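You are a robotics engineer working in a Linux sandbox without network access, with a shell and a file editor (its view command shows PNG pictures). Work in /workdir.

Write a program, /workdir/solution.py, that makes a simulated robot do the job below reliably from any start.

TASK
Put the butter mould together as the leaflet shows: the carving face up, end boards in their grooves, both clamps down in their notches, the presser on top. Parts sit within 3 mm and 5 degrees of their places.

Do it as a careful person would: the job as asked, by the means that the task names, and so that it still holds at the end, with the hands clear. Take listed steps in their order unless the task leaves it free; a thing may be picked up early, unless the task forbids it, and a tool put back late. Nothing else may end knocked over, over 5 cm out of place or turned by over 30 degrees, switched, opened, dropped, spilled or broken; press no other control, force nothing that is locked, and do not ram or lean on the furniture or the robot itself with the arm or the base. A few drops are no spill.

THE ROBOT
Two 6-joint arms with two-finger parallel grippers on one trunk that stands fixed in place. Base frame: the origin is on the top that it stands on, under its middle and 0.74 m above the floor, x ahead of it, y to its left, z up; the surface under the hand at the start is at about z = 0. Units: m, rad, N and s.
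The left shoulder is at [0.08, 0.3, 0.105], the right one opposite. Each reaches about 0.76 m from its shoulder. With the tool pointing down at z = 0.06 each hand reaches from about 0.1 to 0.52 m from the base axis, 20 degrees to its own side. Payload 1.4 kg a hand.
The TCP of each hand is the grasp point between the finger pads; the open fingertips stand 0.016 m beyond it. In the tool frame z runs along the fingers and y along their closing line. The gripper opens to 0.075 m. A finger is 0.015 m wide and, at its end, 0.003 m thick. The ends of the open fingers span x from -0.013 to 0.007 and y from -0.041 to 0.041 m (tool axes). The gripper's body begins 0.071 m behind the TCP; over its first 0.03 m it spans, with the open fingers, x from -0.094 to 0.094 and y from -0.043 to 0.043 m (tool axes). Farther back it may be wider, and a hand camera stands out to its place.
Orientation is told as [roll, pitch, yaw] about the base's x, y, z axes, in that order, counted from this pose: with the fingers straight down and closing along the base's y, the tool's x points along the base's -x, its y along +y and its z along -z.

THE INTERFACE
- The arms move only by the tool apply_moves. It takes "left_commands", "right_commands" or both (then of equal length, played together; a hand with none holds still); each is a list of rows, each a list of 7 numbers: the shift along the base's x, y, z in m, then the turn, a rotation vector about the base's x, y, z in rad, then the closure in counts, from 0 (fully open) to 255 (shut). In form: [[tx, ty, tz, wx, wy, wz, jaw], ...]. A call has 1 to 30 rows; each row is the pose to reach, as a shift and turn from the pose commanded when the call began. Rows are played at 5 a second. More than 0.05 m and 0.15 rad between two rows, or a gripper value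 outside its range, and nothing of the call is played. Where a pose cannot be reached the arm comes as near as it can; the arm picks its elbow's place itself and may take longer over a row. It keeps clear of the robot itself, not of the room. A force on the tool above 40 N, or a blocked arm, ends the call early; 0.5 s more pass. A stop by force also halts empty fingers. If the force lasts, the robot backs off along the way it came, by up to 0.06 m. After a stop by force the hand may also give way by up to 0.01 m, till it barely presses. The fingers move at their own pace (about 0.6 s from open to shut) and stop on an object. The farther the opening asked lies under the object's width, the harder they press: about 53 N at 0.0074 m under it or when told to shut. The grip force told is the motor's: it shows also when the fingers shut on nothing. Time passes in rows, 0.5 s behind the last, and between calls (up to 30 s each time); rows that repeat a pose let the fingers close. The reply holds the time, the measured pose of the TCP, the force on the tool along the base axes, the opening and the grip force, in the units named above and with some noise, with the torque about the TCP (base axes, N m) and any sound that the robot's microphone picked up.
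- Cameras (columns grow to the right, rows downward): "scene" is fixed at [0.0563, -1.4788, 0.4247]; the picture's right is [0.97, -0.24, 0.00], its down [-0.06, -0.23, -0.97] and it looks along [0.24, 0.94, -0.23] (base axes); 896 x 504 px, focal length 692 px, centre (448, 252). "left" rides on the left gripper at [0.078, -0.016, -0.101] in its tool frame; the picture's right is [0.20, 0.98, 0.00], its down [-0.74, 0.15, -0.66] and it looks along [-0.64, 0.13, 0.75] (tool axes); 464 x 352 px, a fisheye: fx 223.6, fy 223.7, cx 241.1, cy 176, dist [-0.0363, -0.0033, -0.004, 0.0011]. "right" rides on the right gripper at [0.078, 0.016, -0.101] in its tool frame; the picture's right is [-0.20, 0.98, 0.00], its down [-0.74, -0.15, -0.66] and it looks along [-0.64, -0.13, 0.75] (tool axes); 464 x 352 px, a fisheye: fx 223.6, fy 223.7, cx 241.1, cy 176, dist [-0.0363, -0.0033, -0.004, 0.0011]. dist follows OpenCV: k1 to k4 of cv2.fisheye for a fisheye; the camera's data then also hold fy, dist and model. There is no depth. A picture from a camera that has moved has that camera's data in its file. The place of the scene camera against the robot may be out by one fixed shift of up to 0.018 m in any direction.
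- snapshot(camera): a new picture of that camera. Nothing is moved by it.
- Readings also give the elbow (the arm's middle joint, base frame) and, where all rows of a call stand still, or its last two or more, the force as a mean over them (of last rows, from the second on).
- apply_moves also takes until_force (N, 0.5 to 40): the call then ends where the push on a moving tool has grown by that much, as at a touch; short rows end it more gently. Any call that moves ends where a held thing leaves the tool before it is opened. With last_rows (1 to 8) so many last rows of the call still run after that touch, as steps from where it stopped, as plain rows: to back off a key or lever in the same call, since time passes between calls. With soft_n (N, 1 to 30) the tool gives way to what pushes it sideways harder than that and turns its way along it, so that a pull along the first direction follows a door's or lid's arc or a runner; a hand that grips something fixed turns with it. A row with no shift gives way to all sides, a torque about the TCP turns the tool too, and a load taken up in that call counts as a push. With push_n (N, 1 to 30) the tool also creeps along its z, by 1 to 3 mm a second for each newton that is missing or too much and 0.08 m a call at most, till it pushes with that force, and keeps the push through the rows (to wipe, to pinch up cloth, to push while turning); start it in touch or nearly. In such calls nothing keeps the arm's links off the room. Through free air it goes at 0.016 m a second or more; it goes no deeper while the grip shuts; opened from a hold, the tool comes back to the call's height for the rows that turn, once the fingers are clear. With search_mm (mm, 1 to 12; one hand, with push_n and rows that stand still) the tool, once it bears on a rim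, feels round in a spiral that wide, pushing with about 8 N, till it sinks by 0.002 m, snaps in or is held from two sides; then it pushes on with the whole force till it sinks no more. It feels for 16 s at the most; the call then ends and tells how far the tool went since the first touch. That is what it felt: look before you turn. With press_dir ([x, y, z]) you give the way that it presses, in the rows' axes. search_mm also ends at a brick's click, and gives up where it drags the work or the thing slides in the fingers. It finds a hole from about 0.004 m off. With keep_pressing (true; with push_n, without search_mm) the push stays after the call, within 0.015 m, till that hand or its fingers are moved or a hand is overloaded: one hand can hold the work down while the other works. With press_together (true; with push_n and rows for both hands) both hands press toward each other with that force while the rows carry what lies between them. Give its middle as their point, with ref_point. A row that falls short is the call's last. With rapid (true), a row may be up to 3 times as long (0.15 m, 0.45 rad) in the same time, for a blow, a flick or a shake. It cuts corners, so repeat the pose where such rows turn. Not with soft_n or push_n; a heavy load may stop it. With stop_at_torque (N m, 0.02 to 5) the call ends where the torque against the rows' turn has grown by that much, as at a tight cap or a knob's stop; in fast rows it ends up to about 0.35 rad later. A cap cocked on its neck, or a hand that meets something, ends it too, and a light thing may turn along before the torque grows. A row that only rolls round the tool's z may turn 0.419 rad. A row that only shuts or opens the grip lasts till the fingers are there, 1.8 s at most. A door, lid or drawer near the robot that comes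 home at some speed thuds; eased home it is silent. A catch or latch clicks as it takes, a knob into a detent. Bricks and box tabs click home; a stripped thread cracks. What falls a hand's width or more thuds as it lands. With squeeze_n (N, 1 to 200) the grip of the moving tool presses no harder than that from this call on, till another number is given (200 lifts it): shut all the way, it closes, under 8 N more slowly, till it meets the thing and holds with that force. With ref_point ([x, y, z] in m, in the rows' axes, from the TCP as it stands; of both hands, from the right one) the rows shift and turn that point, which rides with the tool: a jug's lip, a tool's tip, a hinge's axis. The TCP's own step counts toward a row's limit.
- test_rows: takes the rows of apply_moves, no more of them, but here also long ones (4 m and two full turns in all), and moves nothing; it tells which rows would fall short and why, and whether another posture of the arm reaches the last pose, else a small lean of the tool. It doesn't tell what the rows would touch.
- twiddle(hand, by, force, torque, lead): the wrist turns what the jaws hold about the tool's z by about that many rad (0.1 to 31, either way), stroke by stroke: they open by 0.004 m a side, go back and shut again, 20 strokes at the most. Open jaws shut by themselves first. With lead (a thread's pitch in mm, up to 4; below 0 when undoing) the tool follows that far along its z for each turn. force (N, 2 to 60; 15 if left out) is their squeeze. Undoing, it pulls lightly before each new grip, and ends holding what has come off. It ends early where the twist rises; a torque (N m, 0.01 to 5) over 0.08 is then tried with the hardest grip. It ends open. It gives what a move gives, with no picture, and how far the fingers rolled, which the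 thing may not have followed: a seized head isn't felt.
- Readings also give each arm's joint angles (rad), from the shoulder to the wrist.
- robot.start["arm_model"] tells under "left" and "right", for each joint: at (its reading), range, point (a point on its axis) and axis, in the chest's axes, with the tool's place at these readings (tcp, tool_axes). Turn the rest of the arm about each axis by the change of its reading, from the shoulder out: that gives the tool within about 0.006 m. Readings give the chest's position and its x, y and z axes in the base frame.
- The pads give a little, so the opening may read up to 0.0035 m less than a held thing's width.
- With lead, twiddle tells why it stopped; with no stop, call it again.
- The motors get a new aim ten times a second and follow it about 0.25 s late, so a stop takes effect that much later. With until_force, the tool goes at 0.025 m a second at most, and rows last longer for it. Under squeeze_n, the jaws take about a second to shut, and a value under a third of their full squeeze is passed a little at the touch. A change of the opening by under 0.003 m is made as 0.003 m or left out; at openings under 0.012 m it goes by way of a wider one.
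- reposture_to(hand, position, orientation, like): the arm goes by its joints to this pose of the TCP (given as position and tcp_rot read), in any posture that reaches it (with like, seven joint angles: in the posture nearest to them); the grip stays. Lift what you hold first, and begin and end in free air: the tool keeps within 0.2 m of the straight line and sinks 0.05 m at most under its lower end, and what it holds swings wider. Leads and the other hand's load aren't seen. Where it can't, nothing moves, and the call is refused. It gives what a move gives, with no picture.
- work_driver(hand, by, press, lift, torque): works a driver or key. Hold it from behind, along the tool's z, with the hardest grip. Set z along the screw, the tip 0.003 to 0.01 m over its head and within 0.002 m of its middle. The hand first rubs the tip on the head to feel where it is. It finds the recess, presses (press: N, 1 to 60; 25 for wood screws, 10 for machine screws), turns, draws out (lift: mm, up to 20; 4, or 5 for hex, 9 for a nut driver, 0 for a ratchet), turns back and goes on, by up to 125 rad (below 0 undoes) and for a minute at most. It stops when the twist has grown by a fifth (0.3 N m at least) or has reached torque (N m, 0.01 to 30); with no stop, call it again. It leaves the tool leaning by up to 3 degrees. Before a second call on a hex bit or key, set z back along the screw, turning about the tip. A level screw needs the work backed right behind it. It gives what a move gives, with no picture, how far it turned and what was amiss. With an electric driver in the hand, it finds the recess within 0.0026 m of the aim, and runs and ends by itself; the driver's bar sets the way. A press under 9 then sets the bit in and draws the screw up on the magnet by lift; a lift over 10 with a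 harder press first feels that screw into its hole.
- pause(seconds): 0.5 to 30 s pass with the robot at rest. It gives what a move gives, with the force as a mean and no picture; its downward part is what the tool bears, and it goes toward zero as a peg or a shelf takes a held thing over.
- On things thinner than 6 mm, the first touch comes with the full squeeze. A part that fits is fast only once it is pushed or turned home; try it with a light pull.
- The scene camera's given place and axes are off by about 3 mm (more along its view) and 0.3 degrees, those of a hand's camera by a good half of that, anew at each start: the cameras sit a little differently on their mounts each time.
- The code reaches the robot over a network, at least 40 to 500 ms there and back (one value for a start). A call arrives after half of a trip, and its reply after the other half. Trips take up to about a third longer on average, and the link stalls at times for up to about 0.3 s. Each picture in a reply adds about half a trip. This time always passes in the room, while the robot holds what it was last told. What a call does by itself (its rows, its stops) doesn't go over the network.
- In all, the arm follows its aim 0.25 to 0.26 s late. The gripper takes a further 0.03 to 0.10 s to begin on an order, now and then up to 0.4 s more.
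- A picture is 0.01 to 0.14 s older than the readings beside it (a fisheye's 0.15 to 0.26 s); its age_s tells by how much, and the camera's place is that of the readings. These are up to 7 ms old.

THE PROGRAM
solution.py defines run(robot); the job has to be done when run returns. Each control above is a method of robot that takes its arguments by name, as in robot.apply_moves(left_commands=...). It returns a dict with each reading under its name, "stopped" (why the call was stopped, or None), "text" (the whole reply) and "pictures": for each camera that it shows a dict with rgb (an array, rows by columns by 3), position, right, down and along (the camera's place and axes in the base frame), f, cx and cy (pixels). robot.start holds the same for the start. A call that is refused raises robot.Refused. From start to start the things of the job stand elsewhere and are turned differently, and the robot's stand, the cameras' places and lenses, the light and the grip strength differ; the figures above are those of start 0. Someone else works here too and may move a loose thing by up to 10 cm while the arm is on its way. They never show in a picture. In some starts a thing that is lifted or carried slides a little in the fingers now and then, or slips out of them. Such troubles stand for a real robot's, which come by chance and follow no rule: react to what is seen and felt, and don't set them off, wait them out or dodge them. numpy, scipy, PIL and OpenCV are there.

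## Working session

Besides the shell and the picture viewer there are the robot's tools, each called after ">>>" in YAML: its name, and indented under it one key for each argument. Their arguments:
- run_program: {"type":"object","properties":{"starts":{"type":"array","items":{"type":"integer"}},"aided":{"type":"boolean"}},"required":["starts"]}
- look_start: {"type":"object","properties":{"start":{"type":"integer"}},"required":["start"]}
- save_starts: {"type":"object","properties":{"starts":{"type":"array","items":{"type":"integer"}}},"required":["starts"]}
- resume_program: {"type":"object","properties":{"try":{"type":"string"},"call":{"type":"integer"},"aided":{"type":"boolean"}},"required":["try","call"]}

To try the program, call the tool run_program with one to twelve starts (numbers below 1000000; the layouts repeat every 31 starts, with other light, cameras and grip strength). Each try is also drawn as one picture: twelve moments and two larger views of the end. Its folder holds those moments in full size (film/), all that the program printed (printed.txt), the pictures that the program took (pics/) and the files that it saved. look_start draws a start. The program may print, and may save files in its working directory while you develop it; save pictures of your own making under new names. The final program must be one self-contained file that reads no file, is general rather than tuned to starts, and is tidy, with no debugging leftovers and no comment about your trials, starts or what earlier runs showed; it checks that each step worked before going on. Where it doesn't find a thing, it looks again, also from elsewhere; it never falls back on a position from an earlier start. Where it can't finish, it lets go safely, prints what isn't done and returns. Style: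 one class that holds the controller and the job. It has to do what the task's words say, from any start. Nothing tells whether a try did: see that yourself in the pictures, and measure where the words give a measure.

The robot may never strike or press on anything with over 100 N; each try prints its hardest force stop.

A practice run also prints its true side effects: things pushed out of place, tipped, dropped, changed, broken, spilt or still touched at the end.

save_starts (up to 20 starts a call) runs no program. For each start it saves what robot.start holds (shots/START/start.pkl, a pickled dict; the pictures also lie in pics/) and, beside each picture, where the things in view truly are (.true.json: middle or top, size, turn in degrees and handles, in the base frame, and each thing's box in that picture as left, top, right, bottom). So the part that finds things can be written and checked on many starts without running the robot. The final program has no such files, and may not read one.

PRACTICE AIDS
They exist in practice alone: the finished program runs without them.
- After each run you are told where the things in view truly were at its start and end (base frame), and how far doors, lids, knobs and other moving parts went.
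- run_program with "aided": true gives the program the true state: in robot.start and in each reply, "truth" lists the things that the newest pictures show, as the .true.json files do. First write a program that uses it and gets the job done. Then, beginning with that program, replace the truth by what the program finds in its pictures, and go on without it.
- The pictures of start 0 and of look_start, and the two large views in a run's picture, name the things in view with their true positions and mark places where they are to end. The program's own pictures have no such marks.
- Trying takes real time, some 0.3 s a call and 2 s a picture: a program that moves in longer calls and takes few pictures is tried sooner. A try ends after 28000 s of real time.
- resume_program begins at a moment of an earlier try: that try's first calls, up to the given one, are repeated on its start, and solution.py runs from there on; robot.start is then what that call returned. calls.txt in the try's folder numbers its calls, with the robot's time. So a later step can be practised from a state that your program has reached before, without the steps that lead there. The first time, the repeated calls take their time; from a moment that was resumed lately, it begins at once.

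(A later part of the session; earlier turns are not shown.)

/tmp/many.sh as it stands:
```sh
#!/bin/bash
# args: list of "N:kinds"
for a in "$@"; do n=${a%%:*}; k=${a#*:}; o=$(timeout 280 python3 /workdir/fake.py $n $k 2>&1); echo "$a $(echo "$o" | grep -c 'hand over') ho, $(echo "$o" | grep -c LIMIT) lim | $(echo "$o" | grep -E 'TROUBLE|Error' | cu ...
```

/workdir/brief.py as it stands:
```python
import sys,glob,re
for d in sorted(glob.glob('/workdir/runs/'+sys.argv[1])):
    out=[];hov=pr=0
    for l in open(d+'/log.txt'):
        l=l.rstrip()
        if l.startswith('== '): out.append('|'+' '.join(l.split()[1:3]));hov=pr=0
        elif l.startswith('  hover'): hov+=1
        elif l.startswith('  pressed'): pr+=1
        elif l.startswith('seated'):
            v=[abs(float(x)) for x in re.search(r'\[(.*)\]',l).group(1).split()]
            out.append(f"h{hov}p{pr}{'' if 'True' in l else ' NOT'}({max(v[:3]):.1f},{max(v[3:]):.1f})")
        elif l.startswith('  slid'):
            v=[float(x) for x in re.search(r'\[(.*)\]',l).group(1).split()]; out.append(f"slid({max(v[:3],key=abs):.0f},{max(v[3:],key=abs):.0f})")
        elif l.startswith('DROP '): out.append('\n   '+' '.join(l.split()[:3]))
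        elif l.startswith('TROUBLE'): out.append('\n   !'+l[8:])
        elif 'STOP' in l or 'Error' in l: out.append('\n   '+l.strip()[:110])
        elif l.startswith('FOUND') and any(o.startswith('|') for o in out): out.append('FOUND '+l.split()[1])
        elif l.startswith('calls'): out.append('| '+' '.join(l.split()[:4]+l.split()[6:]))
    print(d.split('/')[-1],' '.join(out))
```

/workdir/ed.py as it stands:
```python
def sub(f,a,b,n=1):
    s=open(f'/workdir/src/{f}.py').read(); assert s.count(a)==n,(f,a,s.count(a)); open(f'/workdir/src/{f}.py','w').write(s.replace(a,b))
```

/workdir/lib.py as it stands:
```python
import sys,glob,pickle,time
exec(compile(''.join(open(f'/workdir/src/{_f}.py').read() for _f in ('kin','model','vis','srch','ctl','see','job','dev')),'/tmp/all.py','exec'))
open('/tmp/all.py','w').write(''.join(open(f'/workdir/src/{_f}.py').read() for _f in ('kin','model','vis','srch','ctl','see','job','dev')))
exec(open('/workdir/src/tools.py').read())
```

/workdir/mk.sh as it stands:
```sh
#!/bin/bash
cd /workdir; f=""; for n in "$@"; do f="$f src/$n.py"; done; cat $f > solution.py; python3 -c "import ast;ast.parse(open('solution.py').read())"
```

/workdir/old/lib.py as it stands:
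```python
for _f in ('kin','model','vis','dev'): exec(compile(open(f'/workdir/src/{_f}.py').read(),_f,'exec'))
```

```bash
cd /workdir && (timeout 280 python3 fake.py 6 side,presser | grep -E "^==|TROUBLE|LIMIT|calls|Error|dropped|Not done|together|Trace" | cut -c1-120 | head -24 > /tmp/m1.txt & timeout 280 python3 fake.py 19 presser,end | grep -E "^==|TROUBLE|LIMIT|calls|Error|dropped|Not done|together|Trace" | cut -c1-120 | head -24 > /tmp/m2.txt; wait); cat /tmp/m1.txt; echo; cat /tmp/m2.txt
```

```text
dropped side [352.98 -40.5    6.5   40.63 101.82 101.82]
dropped presser [ 356.89 -220.66   20.   -178.96   19.3     0.  ]
== base left cost 3.36 to [ 0.19 -0.08  0.    0.    0.    3.14] @ 0
== plate right cost 0.10 grip [0.   0.   0.02 0.   0.   3.14] 0.069 @ 13
== side left cost 0.00 grip [0.   0.   0.05 0.   0.   3.14] 0.036 @ 28
== side right cost 1.18 grip [ 0.    0.01  0.03 -1.57  0.14 -0.14] 0.075 @ 44
== hand over 0.69 [ 0.23 -0.07  0.28 -0.23  1.31  2.65] grip [-0.03  0.    0.05 -0.27  0.    3.13] @ 52
== end left cost 0.04 grip [ 0.   -0.    0.04  0.41 -0.    3.11] 0.034 @ 72
== end left cost 0.04 grip [-0.    0.    0.04  0.   -0.26  0.  ] 0.034 @ 89
== clamp right cost 0.03 grip [-0.    0.    0.05  0.   -0.17  0.  ] 0.034 @ 103
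== clamp right cost 0.03 grip [-0.    0.    0.05  0.   -0.17  0.  ] 0.034 @ 122
== presser left cost 23.85 grip [ 0.   -0.03  0.01  1.57  0.    0.  ] 0.028 @ 140
TROUBLE no hand can get at the presser @ 140
dropped side [352.98 -40.5    6.5   40.63 101.82 101.82]
dropped presser [ 356.89 -220.66   20.   -178.96   19.3     0.  ]
== plate right cost 1.04 grip [-0.03  0.    0.02  0.    0.    3.14] 0.069 @ 140
== plate left cost 1.09 grip [-0.    0.    0.02  0.   -0.26  0.  ] 0.069 @ 153
== plate left cost 1.18 grip [ 0.03  0.    0.02  0.   -0.26  0.  ] 0.069 @ 167
== plate left cost 1.18 grip [ 0.03 -0.    0.02  0.41 -0.    3.11] 0.069 @ 178
== plate left cost 1.22 grip [ 0.01 -0.    0.02  0.81 -0.    3.03] 0.069 @ 190
== plate left cost 1.31 grip [-0.01  0.    0.02  0.41 -0.    3.11] 0.069 @ 201
== plate left cost 1.33 grip [ 0.02 -0.    0.02  0.94 -0.    3.  ] 0.069 @ 212
== hand over 0.10 [ 0.37  0.02  0.2  -0.38 -0.13  1.35] grip [-0.04  0.    0.02  0.   -0.7   0.  ] @ 218
== hand over 0.07 [ 0.36  0.07  0.2  -0.57 -0.27  1.17] grip [0.04 0.   0.02 0.   0.52 0.  ] @ 229

dropped presser [322.2  -27.64  20.    80.67 160.91  -0.  ]
dropped end [ 367.74 -169.17    5.     89.29  -13.21  -13.21]
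== base None cost 3.36 to None @ 0
== plate right cost 0.09 grip [ 0.02 -0.    0.02  0.27 -0.    3.13] 0.069 @ 0
== side left cost 0.09 grip [ 0.   -0.    0.05  0.14 -0.    3.14] 0.036 @ 21
== side left cost 0.07 grip [-0.    0.    0.05  0.   -0.17  0.  ] 0.036 @ 38
== end left cost 0.12 grip [ 0.   -0.    0.04  0.94 -0.    3.  ] 0.034 @ 54
== end right cost 1.03 grip [ 0.    0.01  0.03 -1.21  1.21  1.21] 0.075 @ 71
== hand over 0.14 [ 0.37 -0.03  0.27 -1.08  1.35  2.57] grip [ 0.   -0.    0.04  0.41 -0.    3.11] @ 80
== clamp right cost 0.05 grip [-0.01  0.    0.05  0.   -0.35  0.  ] 0.034 @ 99
== clamp right cost 0.03 grip [-0.    0.    0.05  0.   -0.17  0.  ] 0.034 @ 118
== presser left cost 24.20 grip [-0.03  0.03  0.01  0.66  1.82  1.82] 0.028 @ 136
TROUBLE no hand can get at the presser @ 136
dropped presser [322.2  -27.64  20.    80.67 160.91  -0.  ]
dropped end [ 367.74 -169.17    5.     89.29  -13.21  -13.21]
== plate right cost 0.96 grip [0.03 0.   0.02 0.   0.   0.  ] 0.069 @ 136
== plate right cost 1.10 grip [-0.    0.    0.02  0.   -0.26  0.  ] 0.069 @ 148
== plate right cost 1.14 grip [-0.01  0.    0.02  0.41 -0.    3.11] 0.069 @ 159
== plate right cost 1.23 grip [ 0.01 -0.    0.02  0.81 -0.    3.03] 0.069 @ 171
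== plate left cost 1.25 grip [ 0.03 -0.    0.02  0.41 -0.    3.11] 0.069 @ 182
== plate left cost 1.26 grip [-0.03  0.    0.02  0.41 -0.    3.11] 0.069 @ 195
== plate left cost 1.39 grip [ 0.01 -0.    0.02  0.81 -0.    3.03] 0.069 @ 207
== plate left cost 1.41 grip [ 0.03 -0.    0.02  0.41 -0.    3.11] 0.069 @ 219
== plate left cost 1.42 grip [-0.03  0.    0.02  0.41 -0.    3.11] 0.069 @ 230
```

```bash
cd /workdir && python3 - <<'E'
from ed import sub
sub('job','''        if cost.min() > 1.5:
            raise RuntimeError(f"the hands cannot meet''','''        if cost.min() > 1.5:
            thing.tried.append(grip.tool)
            raise RuntimeError(f"the hands cannot meet''')
E
./mk.sh kin model vis srch ctl see job dev exp7; /tmp/many.sh 11:side,end
```

```text
11:side,end 3 ho, 0 lim |       1 TROUBLE the hands cannot meet at the side ; The butter mould is together. calls 157 pics 0 t 398.1000000000003 cpu 32 
```

>>> run_program:
  starts: [76,79,80,81,82,83]
  aided: true

```text
start 76: the program ran to its end; ended at 952 s after 421 calls; force stops 0; side effects: none; picture: runs/016_start76/film.png
truly, at the start (base frame, m): butter mould base middle [0.306, -0.131, 0.014], turned 79.0 degrees; grooved mould side middle [0.305, 0.271, 0.042], turned 77.0 degrees; mould end board middle [0.465, 0.293, 0.037], turned -103.0 degrees; mould clamp middle [0.28, -0.369, 0.034], turned -90.0 degrees; grooved mould side middle [0.373, 0.255, 0.042], turned 77.0 degrees; mould end board middle [0.438, 0.18, 0.037], turned -103.0 degrees; mould clamp middle [0.28, -0.501, 0.034], turned -90.0 degrees; carved print plate middle [0.366, -0.351, 0.016], turned 165.0 degrees; butter presser middle [0.461, -0.513, 0.038], turned 84.0 degrees; mould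 side board middle [0.398, 0.249, 0.009], turned -103.0 degrees; mould presser board middle [0.38, -0.435, 0.008], turned -90.0 degrees; butter mould leaflet middle [0.627, -0.51, 0.133], turned -90.0 degrees; small blue t-shirt middle [0.325, -0.695, 0.035], its own corners (two of the hem, then the upper outer ends) [[0.258, -0.695, 0.002], [0.313, -0.692, 0.002], [0.359, -0.79, 0.001], [0.271, -0.618, 0.001]], the middle of its top edge [0.43, -0.707, 0.004], 21% lying open
truly, at the end (base frame, m): butter mould base middle [0.222, -0.002, 0.014], turned -8.0 degrees; grooved mould side middle [0.227, 0.032, 0.046], turned 172.0 degrees; mould end board middle [0.282, -0.011, 0.051], turned 82.0 degrees; mould clamp middle [0.145, 0.009, 0.068], turned -98.0 degrees; grooved mould side middle [0.217, -0.037, 0.046], turned -8.0 degrees; mould end board middle [0.163, 0.006, 0.051], turned -99.0 degrees; carved print plate middle [0.222, -0.003, 0.03], turned -8.0 degrees; butter presser middle [0.223, -0.002, 0.098], turned 172.0 degrees; mould presser board middle [0.38, -0.435, 0.008], turned -90.0 degrees; mould side board middle [0.398, 0.249, 0.009], turned -103.0 degrees; small blue t-shirt middle [0.325, -0.695, 0.035], its own corners (two of the hem, then the upper outer ends) [[0.258, -0.695, 0.002], [0.313, -0.692, 0.002], [0.359, -0.79, 0.001], [0.271, -0.618, 0.001]], the middle of its top edge [0.43, -0.707, 0.004], 21% lying open; butter mould leaflet middle [0.627, -0.51, 0.133], turned -90.0 degrees
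Trying again, as the plate slipped out of the right hand
Trying again, as the side slipped out of the left hand
Trying again, as the side lies otherwise than was thought
Trying again, as the side does not enter its seat
Trying again, as the side is not where it was
The butter mould is together.

start 79: the program ran to its end; ended at 605 s after 255 calls; force stops 0; side effects: none; picture: runs/016_start79/film.png
truly, at the start (base frame, m): butter mould base middle [0.308, -0.151, 0.014], turned -33.0 degrees; grooved mould side middle [0.295, 0.266, 0.042], turned 61.0 degrees; mould end board middle [0.454, 0.245, 0.037], turned -119.0 degrees; mould clamp middle [0.28, -0.369, 0.034], turned -90.0 degrees; grooved mould side middle [0.356, 0.232, 0.042], turned 61.0 degrees; mould end board middle [0.399, 0.143, 0.037], turned -119.0 degrees; mould clamp middle [0.28, -0.501, 0.034], turned -90.0 degrees; carved print plate middle [0.355, -0.435, 0.016], turned -90.0 degrees; butter presser middle [0.453, -0.501, 0.038], turned 75.0 degrees; mould side board middle [0.378, 0.22, 0.009], turned -119.0 degrees; small blue t-shirt middle [0.325, -0.695, 0.035], its own corners (two of the hem, then the upper outer ends) [[0.258, -0.695, 0.002], [0.313, -0.692, 0.002], [0.359, -0.79, 0.001], [0.271, -0.618, 0.001]], the middle of its top edge [0.43, -0.707, 0.004], 21% lying open; mould presser board middle [0.38, -0.435, 0.008], turned -90.0 degrees; welcome goods board middle [0.65, 0.33, -0.188], turned -90.0 degrees; butter mould leaflet middle [0.627, -0.51, 0.133], turned -90.0 degrees
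truly, at the end (base frame, m): butter mould base middle [0.221, -0.012, 0.014], turned 14.0 degrees; grooved mould side middle [0.229, -0.045, 0.046], turned 14.0 degrees; mould end board middle [0.162, -0.027, 0.051], turned 104.0 degrees; mould clamp middle [0.146, -0.031, 0.068], turned 104.0 degrees; grooved mould side middle [0.212, 0.022, 0.046], turned -166.0 degrees; mould end board middle [0.279, 0.003, 0.051], turned 104.0 degrees; mould clamp middle [0.297, 0.007, 0.068], turned 104.0 degrees; carved print plate middle [0.221, -0.012, 0.03], turned 14.0 degrees; butter presser middle [0.221, -0.012, 0.098], turned -166.0 degrees; mould presser board middle [0.38, -0.435, 0.008], turned -90.0 degrees; mould side board middle [0.378, 0.22, 0.009], turned -119.0 degrees; small blue t-shirt middle [0.325, -0.695, 0.035], its own corners (two of the hem, then the upper outer ends) [[0.258, -0.695, 0.002], [0.313, -0.692, 0.002], [0.359, -0.79, 0.001], [0.271, -0.618, 0.001]], the middle of its top edge [0.43, -0.707, 0.004], 21% lying open; butter mould leaflet middle [0.627, -0.51, 0.133], turned -90.0 degrees
The butter mould is together.

start 80: the program ran to its end; ended at 604 s after 234 calls; force stops 0; side effects: none; picture: runs/016_start80/film.png
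truly, at the start (base frame, m): butter mould base middle [0.304, -0.138, 0.014], turned -128.0 degrees; grooved mould side middle [0.326, 0.274, 0.042], turned 70.0 degrees; mould end board middle [0.487, 0.278, 0.037], turned -110.0 degrees; mould clamp middle [0.28, -0.369, 0.034], turned -90.0 degrees; grooved mould side middle [0.392, 0.251, 0.042], turned 70.0 degrees; mould end board middle [0.448, 0.169, 0.037], turned -110.0 degrees; mould clamp middle [0.28, -0.501, 0.034], turned -90.0 degrees; carved print plate middle [0.362, -0.509, 0.016], turned 93.0 degrees; butter presser middle [0.458, -0.435, 0.038], turned -90.0 degrees; mould side board middle [0.416, 0.242, 0.009], turned -110.0 degrees; mould presser board middle [0.38, -0.435, 0.008], turned -90.0 degrees; small blue t-shirt middle [0.325, -0.695, 0.035], its own corners (two of the hem, then the upper outer ends) [[0.258, -0.695, 0.002], [0.313, -0.692, 0.002], [0.359, -0.79, 0.001], [0.271, -0.618, 0.001]], the middle of its top edge [0.43, -0.707, 0.004], 21% lying open; butter mould leaflet middle [0.627, -0.51, 0.133], turned -90.0 degrees
truly, at the end (base frame, m): butter mould base middle [0.203, -0.02, 0.014], turned -180.0 degrees; grooved mould side middle [0.204, -0.055, 0.046], turned 0.0 degrees; mould end board middle [0.264, -0.02, 0.051], turned 90.0 degrees; mould clamp middle [0.126, -0.021, 0.068], turned -90.0 degrees; grooved mould side middle [0.203, 0.014, 0.046], turned -180.0 degrees; mould end board middle [0.143, -0.021, 0.051], turned 90.0 degrees; mould clamp middle [0.282, -0.02, 0.068], turned 90.0 degrees; carved print plate middle [0.203, -0.02, 0.03], turned -180.0 degrees; butter presser middle [0.204, -0.02, 0.098], turned 1.0 degrees; mould presser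 board middle [0.38, -0.435, 0.008], turned -90.0 degrees; mould side board middle [0.415, 0.243, 0.009], turned -110.0 degrees; small blue t-shirt middle [0.325, -0.695, 0.035], its own corners (two of the hem, then the upper outer ends) [[0.258, -0.695, 0.002], [0.313, -0.692, 0.002], [0.359, -0.79, 0.001], [0.271, -0.618, 0.001]], the middle of its top edge [0.43, -0.707, 0.004], 21% lying open; butter mould leaflet middle [0.627, -0.51, 0.133], turned -90.0 degrees
The butter mould is together.

start 81: the program ran to its end; ended at 523 s after 231 calls; force stops 0; side effects: none; picture: runs/016_start81/film.png
truly, at the start (base frame, m): butter mould base middle [0.194, -0.079, 0.014], turned -42.0 degrees; grooved mould side middle [0.184, 0.264, 0.042], turned 91.0 degrees; mould end board middle [0.333, 0.324, 0.037], turned -89.0 degrees; mould clamp middle [0.18, -0.369, 0.034], turned -90.0 degrees; grooved mould side middle [0.254, 0.265, 0.042], turned 91.0 degrees; mould end board middle [0.335, 0.208, 0.037], turned -89.0 degrees; mould clamp middle [0.18, -0.501, 0.034], turned -90.0 degrees; carved print plate middle [0.253, -0.287, 0.015], turned 123.0 degrees; butter presser middle [0.367, -0.422, 0.038], turned 95.0 degrees; mould side board middle [0.279, 0.265, 0.009], turned -89.0 degrees; mould presser board middle [0.28, -0.435, 0.008], turned -90.0 degrees; butter mould leaflet middle [0.527, -0.51, 0.133], turned -90.0 degrees; linen napkin middle [0.831, -0.212, 0.14], its own corners [[0.673, -0.367, 0.141], [0.975, -0.369, 0.14], [0.983, -0.066, 0.142], [0.681, -0.063, 0.14]], 100% lying open; small blue t-shirt middle [0.225, -0.695, 0.035], its own corners (two of the hem, then the upper outer ends) [[0.158,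 -0.695, 0.002], [0.213, -0.692, 0.002], [0.259, -0.79, 0.001], [0.171, -0.618, 0.001]], the middle of its top edge [0.33, -0.707, 0.004], 21% lying open
truly, at the end (base frame, m): butter mould base middle [0.194, -0.078, 0.014], turned -42.0 degrees; grooved mould side middle [0.217, -0.052, 0.046], turned 138.0 degrees; mould end board middle [0.149, -0.038, 0.051], turned 48.0 degrees; mould clamp middle [0.136, -0.026, 0.068], turned 48.0 degrees; grooved mould side middle [0.17, -0.103, 0.046], turned -42.0 degrees; mould end board middle [0.237, -0.118, 0.051], turned -132.0 degrees; mould clamp middle [0.251, -0.131, 0.068], turned 48.0 degrees; butter presser middle [0.194, -0.077, 0.098], turned 138.0 degrees; mould presser board middle [0.28, -0.435, 0.008], turned -90.0 degrees; mould side board middle [0.279, 0.265, 0.009], turned -89.0 degrees; butter mould leaflet middle [0.527, -0.51, 0.133], turned -90.0 degrees; small blue t-shirt middle [0.225, -0.695, 0.035], its own corners (two of the hem, then the upper outer ends) [[0.158, -0.695, 0.002], [0.213, -0.692, 0.002], [0.259, -0.79, 0.001], [0.171, -0.618, 0.001]], the middle of its top edge [0.33, -0.707, 0.004], 21% lying open
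Trying again, as the presser lies otherwise than was thought
The butter mould is together.

start 82: the program ran to its end; ended at 836 s after 311 calls; force stops 0; side effects: none; picture: runs/016_start82/film.png
truly, at the start (base frame, m): butter mould base middle [0.351, 0.195, 0.014], turned -14.0 degrees; grooved mould side middle [0.306, 0.516, 0.042], turned 76.0 degrees; mould end board middle [0.466, 0.535, 0.037], turned -104.0 degrees; mould clamp middle [0.28, -0.069, 0.034], turned -90.0 degrees; grooved mould side middle [0.374, 0.499, 0.042], turned 76.0 degrees; mould end board middle [0.437, 0.423, 0.037], turned -104.0 degrees; mould clamp middle [0.28, -0.201, 0.034], turned -90.0 degrees; carved print plate middle [0.355, -0.135, 0.016], turned -90.0 degrees; butter presser middle [0.458, -0.135, 0.038], turned -90.0 degrees; small blue t-shirt middle [0.325, -0.395, 0.035], its own corners (two of the hem, then the upper outer ends) [[0.258, -0.395, 0.002], [0.313, -0.392, 0.002], [0.359, -0.49, 0.001], [0.271, -0.318, 0.001]], the middle of its top edge [0.43, -0.407, 0.004], 21% lying open; mould presser board middle [0.38, -0.135, 0.008], turned -90.0 degrees; butter mould leaflet middle [0.627, -0.21, 0.133], turned -90.0 degrees; mould side board middle [0.398, 0.492, 0.009], turned -104.0 degrees; stoneware vinegar cruet middle [0.37, -0.289, -0.313], turned -90.0 degrees
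truly, at the end (base frame, m): butter mould base middle [0.183, 0.085, 0.014], turned 15.0 degrees; grooved mould side middle [0.174, 0.118, 0.046], turned -165.0 degrees; mould end board middle [0.242, 0.101, 0.051], turned 105.0 degrees; mould clamp middle [0.28, -0.069, 0.034], turned -90.0 degrees; grooved mould side middle [0.192, 0.051, 0.046], turned 15.0 degrees; mould end board middle [0.125, 0.069, 0.051], turned 105.0 degrees; mould clamp middle [0.196, -0.142, 0.026], turned -41.0 degrees; carved print plate middle [0.184, 0.085, 0.03], turned -165.0 degrees; butter presser middle [0.458, -0.135, 0.038], turned -90.0 degrees; small blue t-shirt middle [0.325, -0.395, 0.035], its own corners (two of the hem, then the upper outer ends) [[0.258, -0.395, 0.002], [0.313, -0.392, 0.002], [0.359, -0.49, 0.001], [0.271, -0.318, 0.001]], the middle of its top edge [0.43, -0.407, 0.004], 21% lying open; mould side board middle [0.398, 0.493, 0.009], turned -104.0 degrees; mould presser board middle [0.38, -0.135, 0.008], turned -90.0 degrees; butter mould leaflet middle [0.627, -0.21, 0.133], turned -90.0 degrees
Trying again, as the base is not where it was
Trying again, as the base is not where it was
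Trying again, as the base is not where it was
Trying again, as the base is not where it was
Trying again, as the base is not where it was
Trying again, as the base is not where it was
Trying again, as the base is not where it was
Trying again, as the base is not where it was
Trying again, as the base is not where it was
Trying again, as the base is not where it was
Trying again, as the base is not where it was
Not done, not in place: clamp, presser

start 83: the program ran to its end; ended at 599 s after 235 calls; force stops 0; side effects: none; picture: runs/016_start83/film.png
truly, at the start (base frame, m): butter mould base middle [0.329, -0.117, 0.014], turned 57.0 degrees; grooved mould side middle [0.307, 0.236, 0.042], turned 95.0 degrees; mould end board middle [0.451, 0.307, 0.037], turned -85.0 degrees; mould clamp middle [0.28, -0.369, 0.034], turned -90.0 degrees; grooved mould side middle [0.376, 0.242, 0.042], turned 95.0 degrees; mould end board middle [0.461, 0.192, 0.037], turned -85.0 degrees; mould clamp middle [0.28, -0.501, 0.034], turned -90.0 degrees; carved print plate middle [0.461, -0.296, 0.015], turned 6.0 degrees; butter presser middle [0.458, -0.435, 0.038], turned -90.0 degrees; mould side board middle [0.401, 0.245, 0.009], turned -85.0 degrees; mould presser board middle [0.38, -0.435, 0.008], turned -90.0 degrees; small blue t-shirt middle [0.325, -0.695, 0.035], its own corners (two of the hem, then the upper outer ends) [[0.258, -0.695, 0.002], [0.313, -0.692, 0.002], [0.359, -0.79, 0.001], [0.271, -0.618, 0.001]], the middle of its top edge [0.43, -0.707, 0.004], 21% lying open; butter mould leaflet middle [0.631, -0.486, 0.133], turned -91.0 degrees
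truly, at the end (base frame, m): butter mould base middle [0.216, -0.026, 0.014], turned 161.0 degrees; grooved mould side middle [0.205, -0.059, 0.046], turned -19.0 degrees; mould end board middle [0.159, -0.007, 0.051], turned -109.0 degrees; mould clamp middle [0.142, -0.001, 0.068], turned 71.0 degrees; grooved mould side middle [0.227, 0.006, 0.046], turned 161.0 degrees; mould end board middle [0.273, -0.047, 0.051], turned -109.0 degrees; carved print plate middle [0.216, -0.027, 0.03], turned -19.0 degrees; butter presser middle [0.217, -0.026, 0.098], turned -19.0 degrees; mould presser board middle [0.38, -0.435, 0.008], turned -90.0 degrees; mould side board middle [0.401, 0.245, 0.009], turned -85.0 degrees; small blue t-shirt middle [0.325, -0.695, 0.035], its own corners (two of the hem, then the upper outer ends) [[0.258, -0.695, 0.002], [0.313, -0.692, 0.002], [0.359, -0.79, 0.001], [0.271, -0.618, 0.001]], the middle of its top edge [0.43, -0.707, 0.004], 21% lying open; butter mould leaflet middle [0.631, -0.486, 0.133], turned -91.0 degrees
The butter mould is together.
```

```bash
cd /workdir && python3 brief.py '016_*' | cut -c1-600; grep -n "== clamp" runs/016_start82/log.txt; awk '/== clamp/{f=1} f' runs/016_start82/log.txt | cut -c1-200 | head -60
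```

```text
016_start76 |base right |plate right 
   STOP 33 stopped in row 9 (right hand): the held thing left the tool; the commanded pose is now the measured on 
   !the plate slipped out of the right hand @ 33 FOUND plate |plate right slid(-2,4) h1p1(0.5,0.0) |side left 
   STOP 75 stopped in row 16 (left hand): the held thing left the tool; the commanded pose is now the measured on 
   !the side slipped out of the left hand @ 75 FOUND side |side left 
   !the side lies otherwise than was thought @ 84 |side left slid(-4,5) slid(-8,11) slid(-5,7) slid(-3,4) slid(-3,4) slid(4,-4) 
   !the side does not enter its seat @ 209 |side left slid(-6,-1) h1p1(0.6,0.4) |side left 
   !the side is not where it was @ 236 FOUND side |side left |hand over h1p1(0.5,0.4) |end left h1p1(0.5,0.1) |end left h1p4(0.4,0.4) |clamp right h2p1(0.4,0.4) |clamp right h2p1(0.7,0.5) |presser right h1p1(0.8,0.1) | calls 421 pics 109 cpu 91
016_start79 |base left |plate right slid(-2,1) h1p1(0.3,0.2) |side left slid(-5,1) h1p1(0.3,0.4) |side left h1p1(0.3,0.2) |end left h1p4(0.6,0.5) |end left slid(-4,1) h2p1(0.4,0.4) |clamp right slid(-3,-1) h2p1(0.7,0.5) |clamp right h3p1(0.1,0.5) |presser right h1p1(0.6,0.2) | calls 255 pics 70 cpu 51
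016_start80 |base right |plate right h1p1(0.4,0.2) |side left slid(3,0) slid(-3,1) h1p2(0.6,0.2) |side left h1p1(0.7,0.2) |end left h1p1(0.1,0.4) |end left h1p1(0.2,0.5) |clamp right h2p1(0.3,0.8) |clamp right h2p1(0.7,0.5) |presser right h1p1(1.3,0.2) | calls 234 pics 66 cpu 51
016_start81 |base None |plate right slid(2,2) slid(-1,-1) h2p1(0.3,0.2) |side left h1p1(0.5,0.4) |side left h1p1(0.4,0.4) |end left h1p1(0.4,0.2) |end left h1p1(0.4,0.3) |clamp right h2p1(0.3,0.3) |clamp right h2p1(0.2,0.3) |presser right 
   !the presser lies otherwise than was thought @ 205 |presser right h1p1(0.6,0.3) | calls 231 pics 64 cpu 52
016_start82 |base left |plate right slid(-2,-2) slid(-5,-1) slid(-3,-1) slid(1,-5) slid(1,-4) h8p4(0.7,0.2) |side left 
   !the base is not where it was @ 105 FOUND base slid(-9,-1) h1p1(0.3,0.6) |side left slid(-2,-1) h2p1(0.2,0.3) |end left h1p4(0.9,0.2) |end left slid(-7,1) h1p1(0.4,0.3) |clamp right 
   !the base is not where it was @ 226 FOUND base 
   !the base is not where it was @ 234 FOUND base 
   !the base is not where it was @ 242 FOUND base 
   !the base is not where it was @ 250 FOUND base 
   !the base is not where it was @ 258 FOUND base 
   !the base is not where it was @ 266 FOUND base 
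   !the base is not where it was @ 276 FOUND base 
   !the base is not where it was @ 287 FOUND base 
   !the base is not where it was @ 295 FOUND base 
   !the base is not where it was @ 303 | calls 311 pics 81 cpu 118
016_start83 |base left |plate right h1p1(0.4,0.3) |side left slid(-4,-1) h1p1(0.5,0.4) |side left h1p1(0.3,0.1) |end left h1p1(0.3,0.3) |end left h1p4(0.3,0.4) |clamp right slid(-3,-2) h2p1(0.4,0.6) |clamp right slid(-6,-1) h2p1(0.3,0.5) |presser right slid(-6,3) slid(1,1) h1p1(0.9,0.4) | calls 235 pics 68 cpu 52
309:== clamp right cost 0.04 grip [ 0.   -0.    0.05  0.41 -0.    3.11] 0.034 @ 213
== clamp right cost 0.04 grip [ 0.   -0.    0.05  0.41 -0.    3.11] 0.034 @ 213
  fit 283 pic 59 call 218 right tray:1.00/27 clamp:0.96/23 clamp:0.93/14 s 53.3 d [-0.83 -1.64 -2.15 -0.04  0.12 -0.07]
  fit 284 pic 59 call 218 right clamp:0.97/23 s 18.2 d [-0.02  0.09 -0.07  0.11 -0.05  0.02]
  fit 285 pic 59 call 218 right clamp:0.96/23 s 18.0 d [-0.24  0.26 -0.35  0.27  0.04  0.01]
   truth china pepper pot [ 245. -324. -338.] yaw -90.0 tilt 0
  fit 286 pic 60 call 220 right tray:0.94/27 clamp:0.91/35 clamp:0.95/14 s 57.4 d [ 0.27  0.62  0.3   0.09 -0.03 -0.11]
  fit 287 pic 60 call 220 right clamp:0.91/34 s 24.9 d [-0.23  0.13 -0.13  0.13  0.17 -0.  ]
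  fit 288 pic 60 call 220 right clamp:0.93/34 s 25.8 d [-1.21  0.27 -0.87  0.16  0.67  0.08]
  at grip @ 222 [-0.06 -0.49  0.26  0.    0.1   0.03] w 0.0342 F [2.7, 0.9, 0.1] bias [ 0.  -0.1  0.1 -0.   0.1  0. ]
  gripped @ 223 [-0.15 -0.39  0.28  0.    0.1   0.03] w 0.0111 F [2.2, 0.0, 1.2] bias [ 0.  -0.1  0.1 -0.   0.1  0. ]
   truth clamp [146.  69. 149.] yaw -75.0 tilt 0
  fit 289 pic 61 call 226 right clamp:0.94/28 s 14.3 d [ 0.36 -0.27 -0.46  0.06  0.15 -0.29]
  fit 290 pic 61 call 226 right clamp:0.92/27 s 13.9 d [-1.1  -0.05 -0.59  0.27  1.11 -0.09]
  fit 291 pic 61 call 226 right base:0.70/78 side:0.59/38 side:0.63/44 end:0.00/0 end:0.28/12 plate:0.53/11 s 27.7 d [-2.67 -0.97 -3.12 -0.11 -0.18 -0.06]
  fit 292 pic 61 call 226 right base:0.66/81 side:0.48/49 side:0.59/46 end:0.37/2 plate:0.79/12 s 25.1 d [ 0.47 -1.3  -2.9   0.04 -0.07 -0.02]
  fit 293 pic 61 call 226 right base:0.58/110 side:0.59/45 end:0.47/2 plate:0.81/11 s 16.8 d [ 2.28 -1.64 -4.24 -0.13  0.01  0.06]
TROUBLE the base is not where it was @ 226
   truth clamp [ 263. -430.  195.] yaw 146.0 tilt 20
  fit 294 pic 62 call 230 left tray:0.48/24 clamp:0.30/16 s -0.7 d [-7.64 -3.89  1.32  0.02 -0.01 -0.19]
  fit 295 pic 62 call 230 left tray:0.51/24 s 3.4 d [-0.06 -5.98 -1.12  0.1   0.1  -0.06]
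  base? [0.98 0.96 0.97 0.99 1.   0.71] [30.5  33.39 31.35 11.17  5.57 14.22] score 74 @ 230
  base? [0.98 0.97 0.96 1.   0.99 0.71] [30.5  31.35 33.39  5.57 11.18 14.22] score 74 @ 230
  base? [0.98 0.96 0.97 0.99 1.   0.71] [30.5  33.39 31.35 11.17  5.57 14.22] score 74 @ 230
FOUND base [ 203.29   91.75    0.     -0.     -0.   -164.56] @ 230
   truth clamp [144.  72. 153.] yaw -76.0 tilt 0
  fit 304 pic 63 call 234 right clamp:0.98/28 s 17.0 d [ 0.3  -0.25 -0.51  0.08  0.21 -0.27]
  fit 305 pic 63 call 234 right clamp:0.97/27 s 16.6 d [-1.06 -0.13 -0.48  0.23  1.22 -0.07]
  fit 306 pic 63 call 234 right base:0.69/73 side:0.61/37 side:0.65/44 end:0.94/1 end:0.38/11 plate:0.75/12 s 31.9 d [-2.91 -1.09 -3.29 -0.12 -0.27  0.28]
  fit 307 pic 63 call 234 right base:0.65/78 side:0.54/47 side:0.63/45 end:0.91/1 plate:0.70/12 s 28.3 d [-2.82 -1.08 -3.25 -0.12 -0.3   0.25]
  fit 308 pic 63 call 234 right base:0.56/109 side:0.60/46 end:0.90/3 plate:0.77/11 s 16.1 d [ 1.93 -1.48 -2.25  0.19 -0.41  0.07]
TROUBLE the base is not where it was @ 234
  fit 309 pic 64 call 238 left tray:0.56/33 clamp:0.18/27 s -4.4 d [-1.87 -8.46 -7.53  0.   -0.   -0.37]
  fit 310 pic 64 call 238 left tray:0.56/33 s 6.8 d [-3.56 -3.81 -2.36  0.02 -0.07 -0.32]
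  base? [0.97 0.57 0.86 0.9  1.   0.99] [18.66 27.59 41.26 19.39  6.8  10.48] score 34 @ 238
  base? [0.97 0.86 0.57 1.   0.9  0.99] [18.66 41.26 27.6   6.8  19.39 10.48] score 34 @ 238
  base? [0.97 0.57 0.86 0.9  1.   0.99] [18.66 27.6  41.26 19.39  6.8  10.48] score 34 @ 238
  base? [0.97 0.86 0.57 1.   0.9  0.99] [18.66 41.26 27.6   6.8  19.39 10.48] score 34 @ 238
  base? [0.97 0.57 0.85 0.9  1.   0.99] [18.66 27.58 41.46 18.7   6.8  10.48] score 36 @ 238
  base? [0.97 0.85 0.57 1.   0.9  0.99] [18.66 41.46 27.58  6.8  18.7  10.48] score 36 @ 238
  base? [0.97 0.98 0.86 0.98 0.99 0.99] [31.99 25.98 40.46 15.22  6.18 10.45] score 71 @ 238
FOUND base [ 203.98   92.84    0.     -0.     -0.   -164.55] @ 238
  fit 319 pic 65 call 242 right clamp:0.95/26 s 14.0 d [ 0.08 -0.22 -0.43  0.16  0.33 -0.21]
  fit 320 pic 65 call 242 right clamp:0.96/26 s 14.9 d [-1.   -0.09 -0.43  0.29  1.19 -0.07]
  fit 321 pic 65 call 242 right base:0.70/76 side:0.63/38 side:0.65/44 end:0.00/0 end:0.27/11 plate:0.60/11 s 29.0 d [-3.07 -0.71 -1.41 -0.05 -0.36  0.04]
  fit 322 pic 65 call 242 right base:0.67/79 side:0.52/50 side:0.62/46 end:0.00/0 plate:0.61/11 s 25.5 d [-3.14 -0.67 -1.63 -0.08 -0.34  0.06]
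  fit 323 pic 65 call 242 right base:0.56/111 side:0.58/45 end:0.68/0 plate:0.74/11 s 14.1 d [-0.36 -1.16 -1.53  0.02 -0.21  0.11]
TROUBLE the base is not where it was @ 242
   truth clamp [ 259. -429.  189.] yaw 146.0 tilt 20
  fit 324 pic 66 call 246 left tray:0.40/14 clamp:0.33/16 s -1.8 d [-0.16 -3.68 -0.6   0.04  0.02  0.07]
  fit 325 pic 66 call 246 left tray:0.41/14 s 0.4 d [ 1.78 -2.17 -0.68  0.03  0.04  0.08]
  base? [0.93 0.9  0.9  1.   0.96 0.91] [30.58 36.54 30.36 13.15  9.32  9.16] score 67 @ 246
  base? [0.93 0.9  0.9  0.96 1.   0.91] [30.57 30.36 36.54  9.32 13.15  9.16] score 67 @ 246
FOUND base [ 203.96   90.97    0.     -0.     -0.   -164.25] @ 246
   truth clamp [148.  67. 154.] yaw -75.0 tilt 0
  fit 330 pic 67 call 250 right clamp:0.93/26 s 13.4 d [ 0.37 -0.26 -0.45  0.08  0.19 -0.21]
  fit 331 pic 67 call 250 right clamp:0.94/27 s 14.8 d [ 0.23 -0.18 -1.01  0.03  0.14 -0.27]
  fit 332 pic 67 call 250 right base:0.64/78 side:0.52/37 side:0.61/43 end:0.74/0 end:0.21/11 plate:0.77/10 s 21.7 d [-0.9  -2.   -3.88  0.04  0.03  0.  ]
  fit 333 pic 67 call 250 right base:0.61/82 side:0.46/47 side:0.59/45 end:0.69/0 plate:0.75/10 s 18.4 d [-0.61 -2.07 -3.73  0.07  0.03 -0.01]
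  fit 334 pic 67 call 250 right base:0.56/112 side:0.58/45 end:0.59/0 plate:0.76/10 s 14.9 d [-0.62 -2.06 -3.23  0.14 -0.02 -0.1 ]
TROUBLE the base is not where it was @ 250
```

```bash
cd /workdir && cat show.py pics.py; python3 show.py 016_start82 291,306,p61,p62 2
```

```text
exec(open('/workdir/lib.py').read())
R=pickle.load(open(glob.glob(f'/workdir/runs/{sys.argv[1]}')[0]+'/record.pkl','rb')); V={v['n']:v for v in R['views']}; k=float(sys.argv[3]) if len(sys.argv)>3 else 1.5; ims=[]
for a in sys.argv[2].split(','):
    if a[0]=='p': ims.append(draw(V[int(a[1:])],None,k,(0,280),a))
    else:
        F=[R['fits'][int(i)] for i in a.split('+')]; ims.append(draw(V[F[0]['n']],[f['res'] for f in F],k,(0,280),a+' '+F[0]['text'][:80]))
sheet(ims,'/workdir/v/a.png',min(len(ims),2 if k>1.6 else 3))
exec(open('/workdir/lib.py').read())
run=sys.argv[1]; ims=[]; k=float(sys.argv[3]) if len(sys.argv)>3 else 1.3
R=pickle.load(open(glob.glob(f'/workdir/runs/{run}')[0]+'/record.pkl','rb')); V=R['views']
for c in sys.argv[2].split(','):
    i=[j for j,v in enumerate(V) if v['call']>=int(c)][0]; v=V[i]; im=draw(v,None,k,(0,280),f"call {v['call']} pic {v['n']} {v['hand']}")
    st=pickle.loads(V[min(i+1,len(V)-1)]['state'])
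    for t in st['things']:
        if t.seen and not t.lost and t.kind in sys.argv[4:]: outline(im,v,t.kind,t.T,k,(0,255,0))
    ims.append(im)
sheet(ims,'/workdir/v/a.png',3)
```

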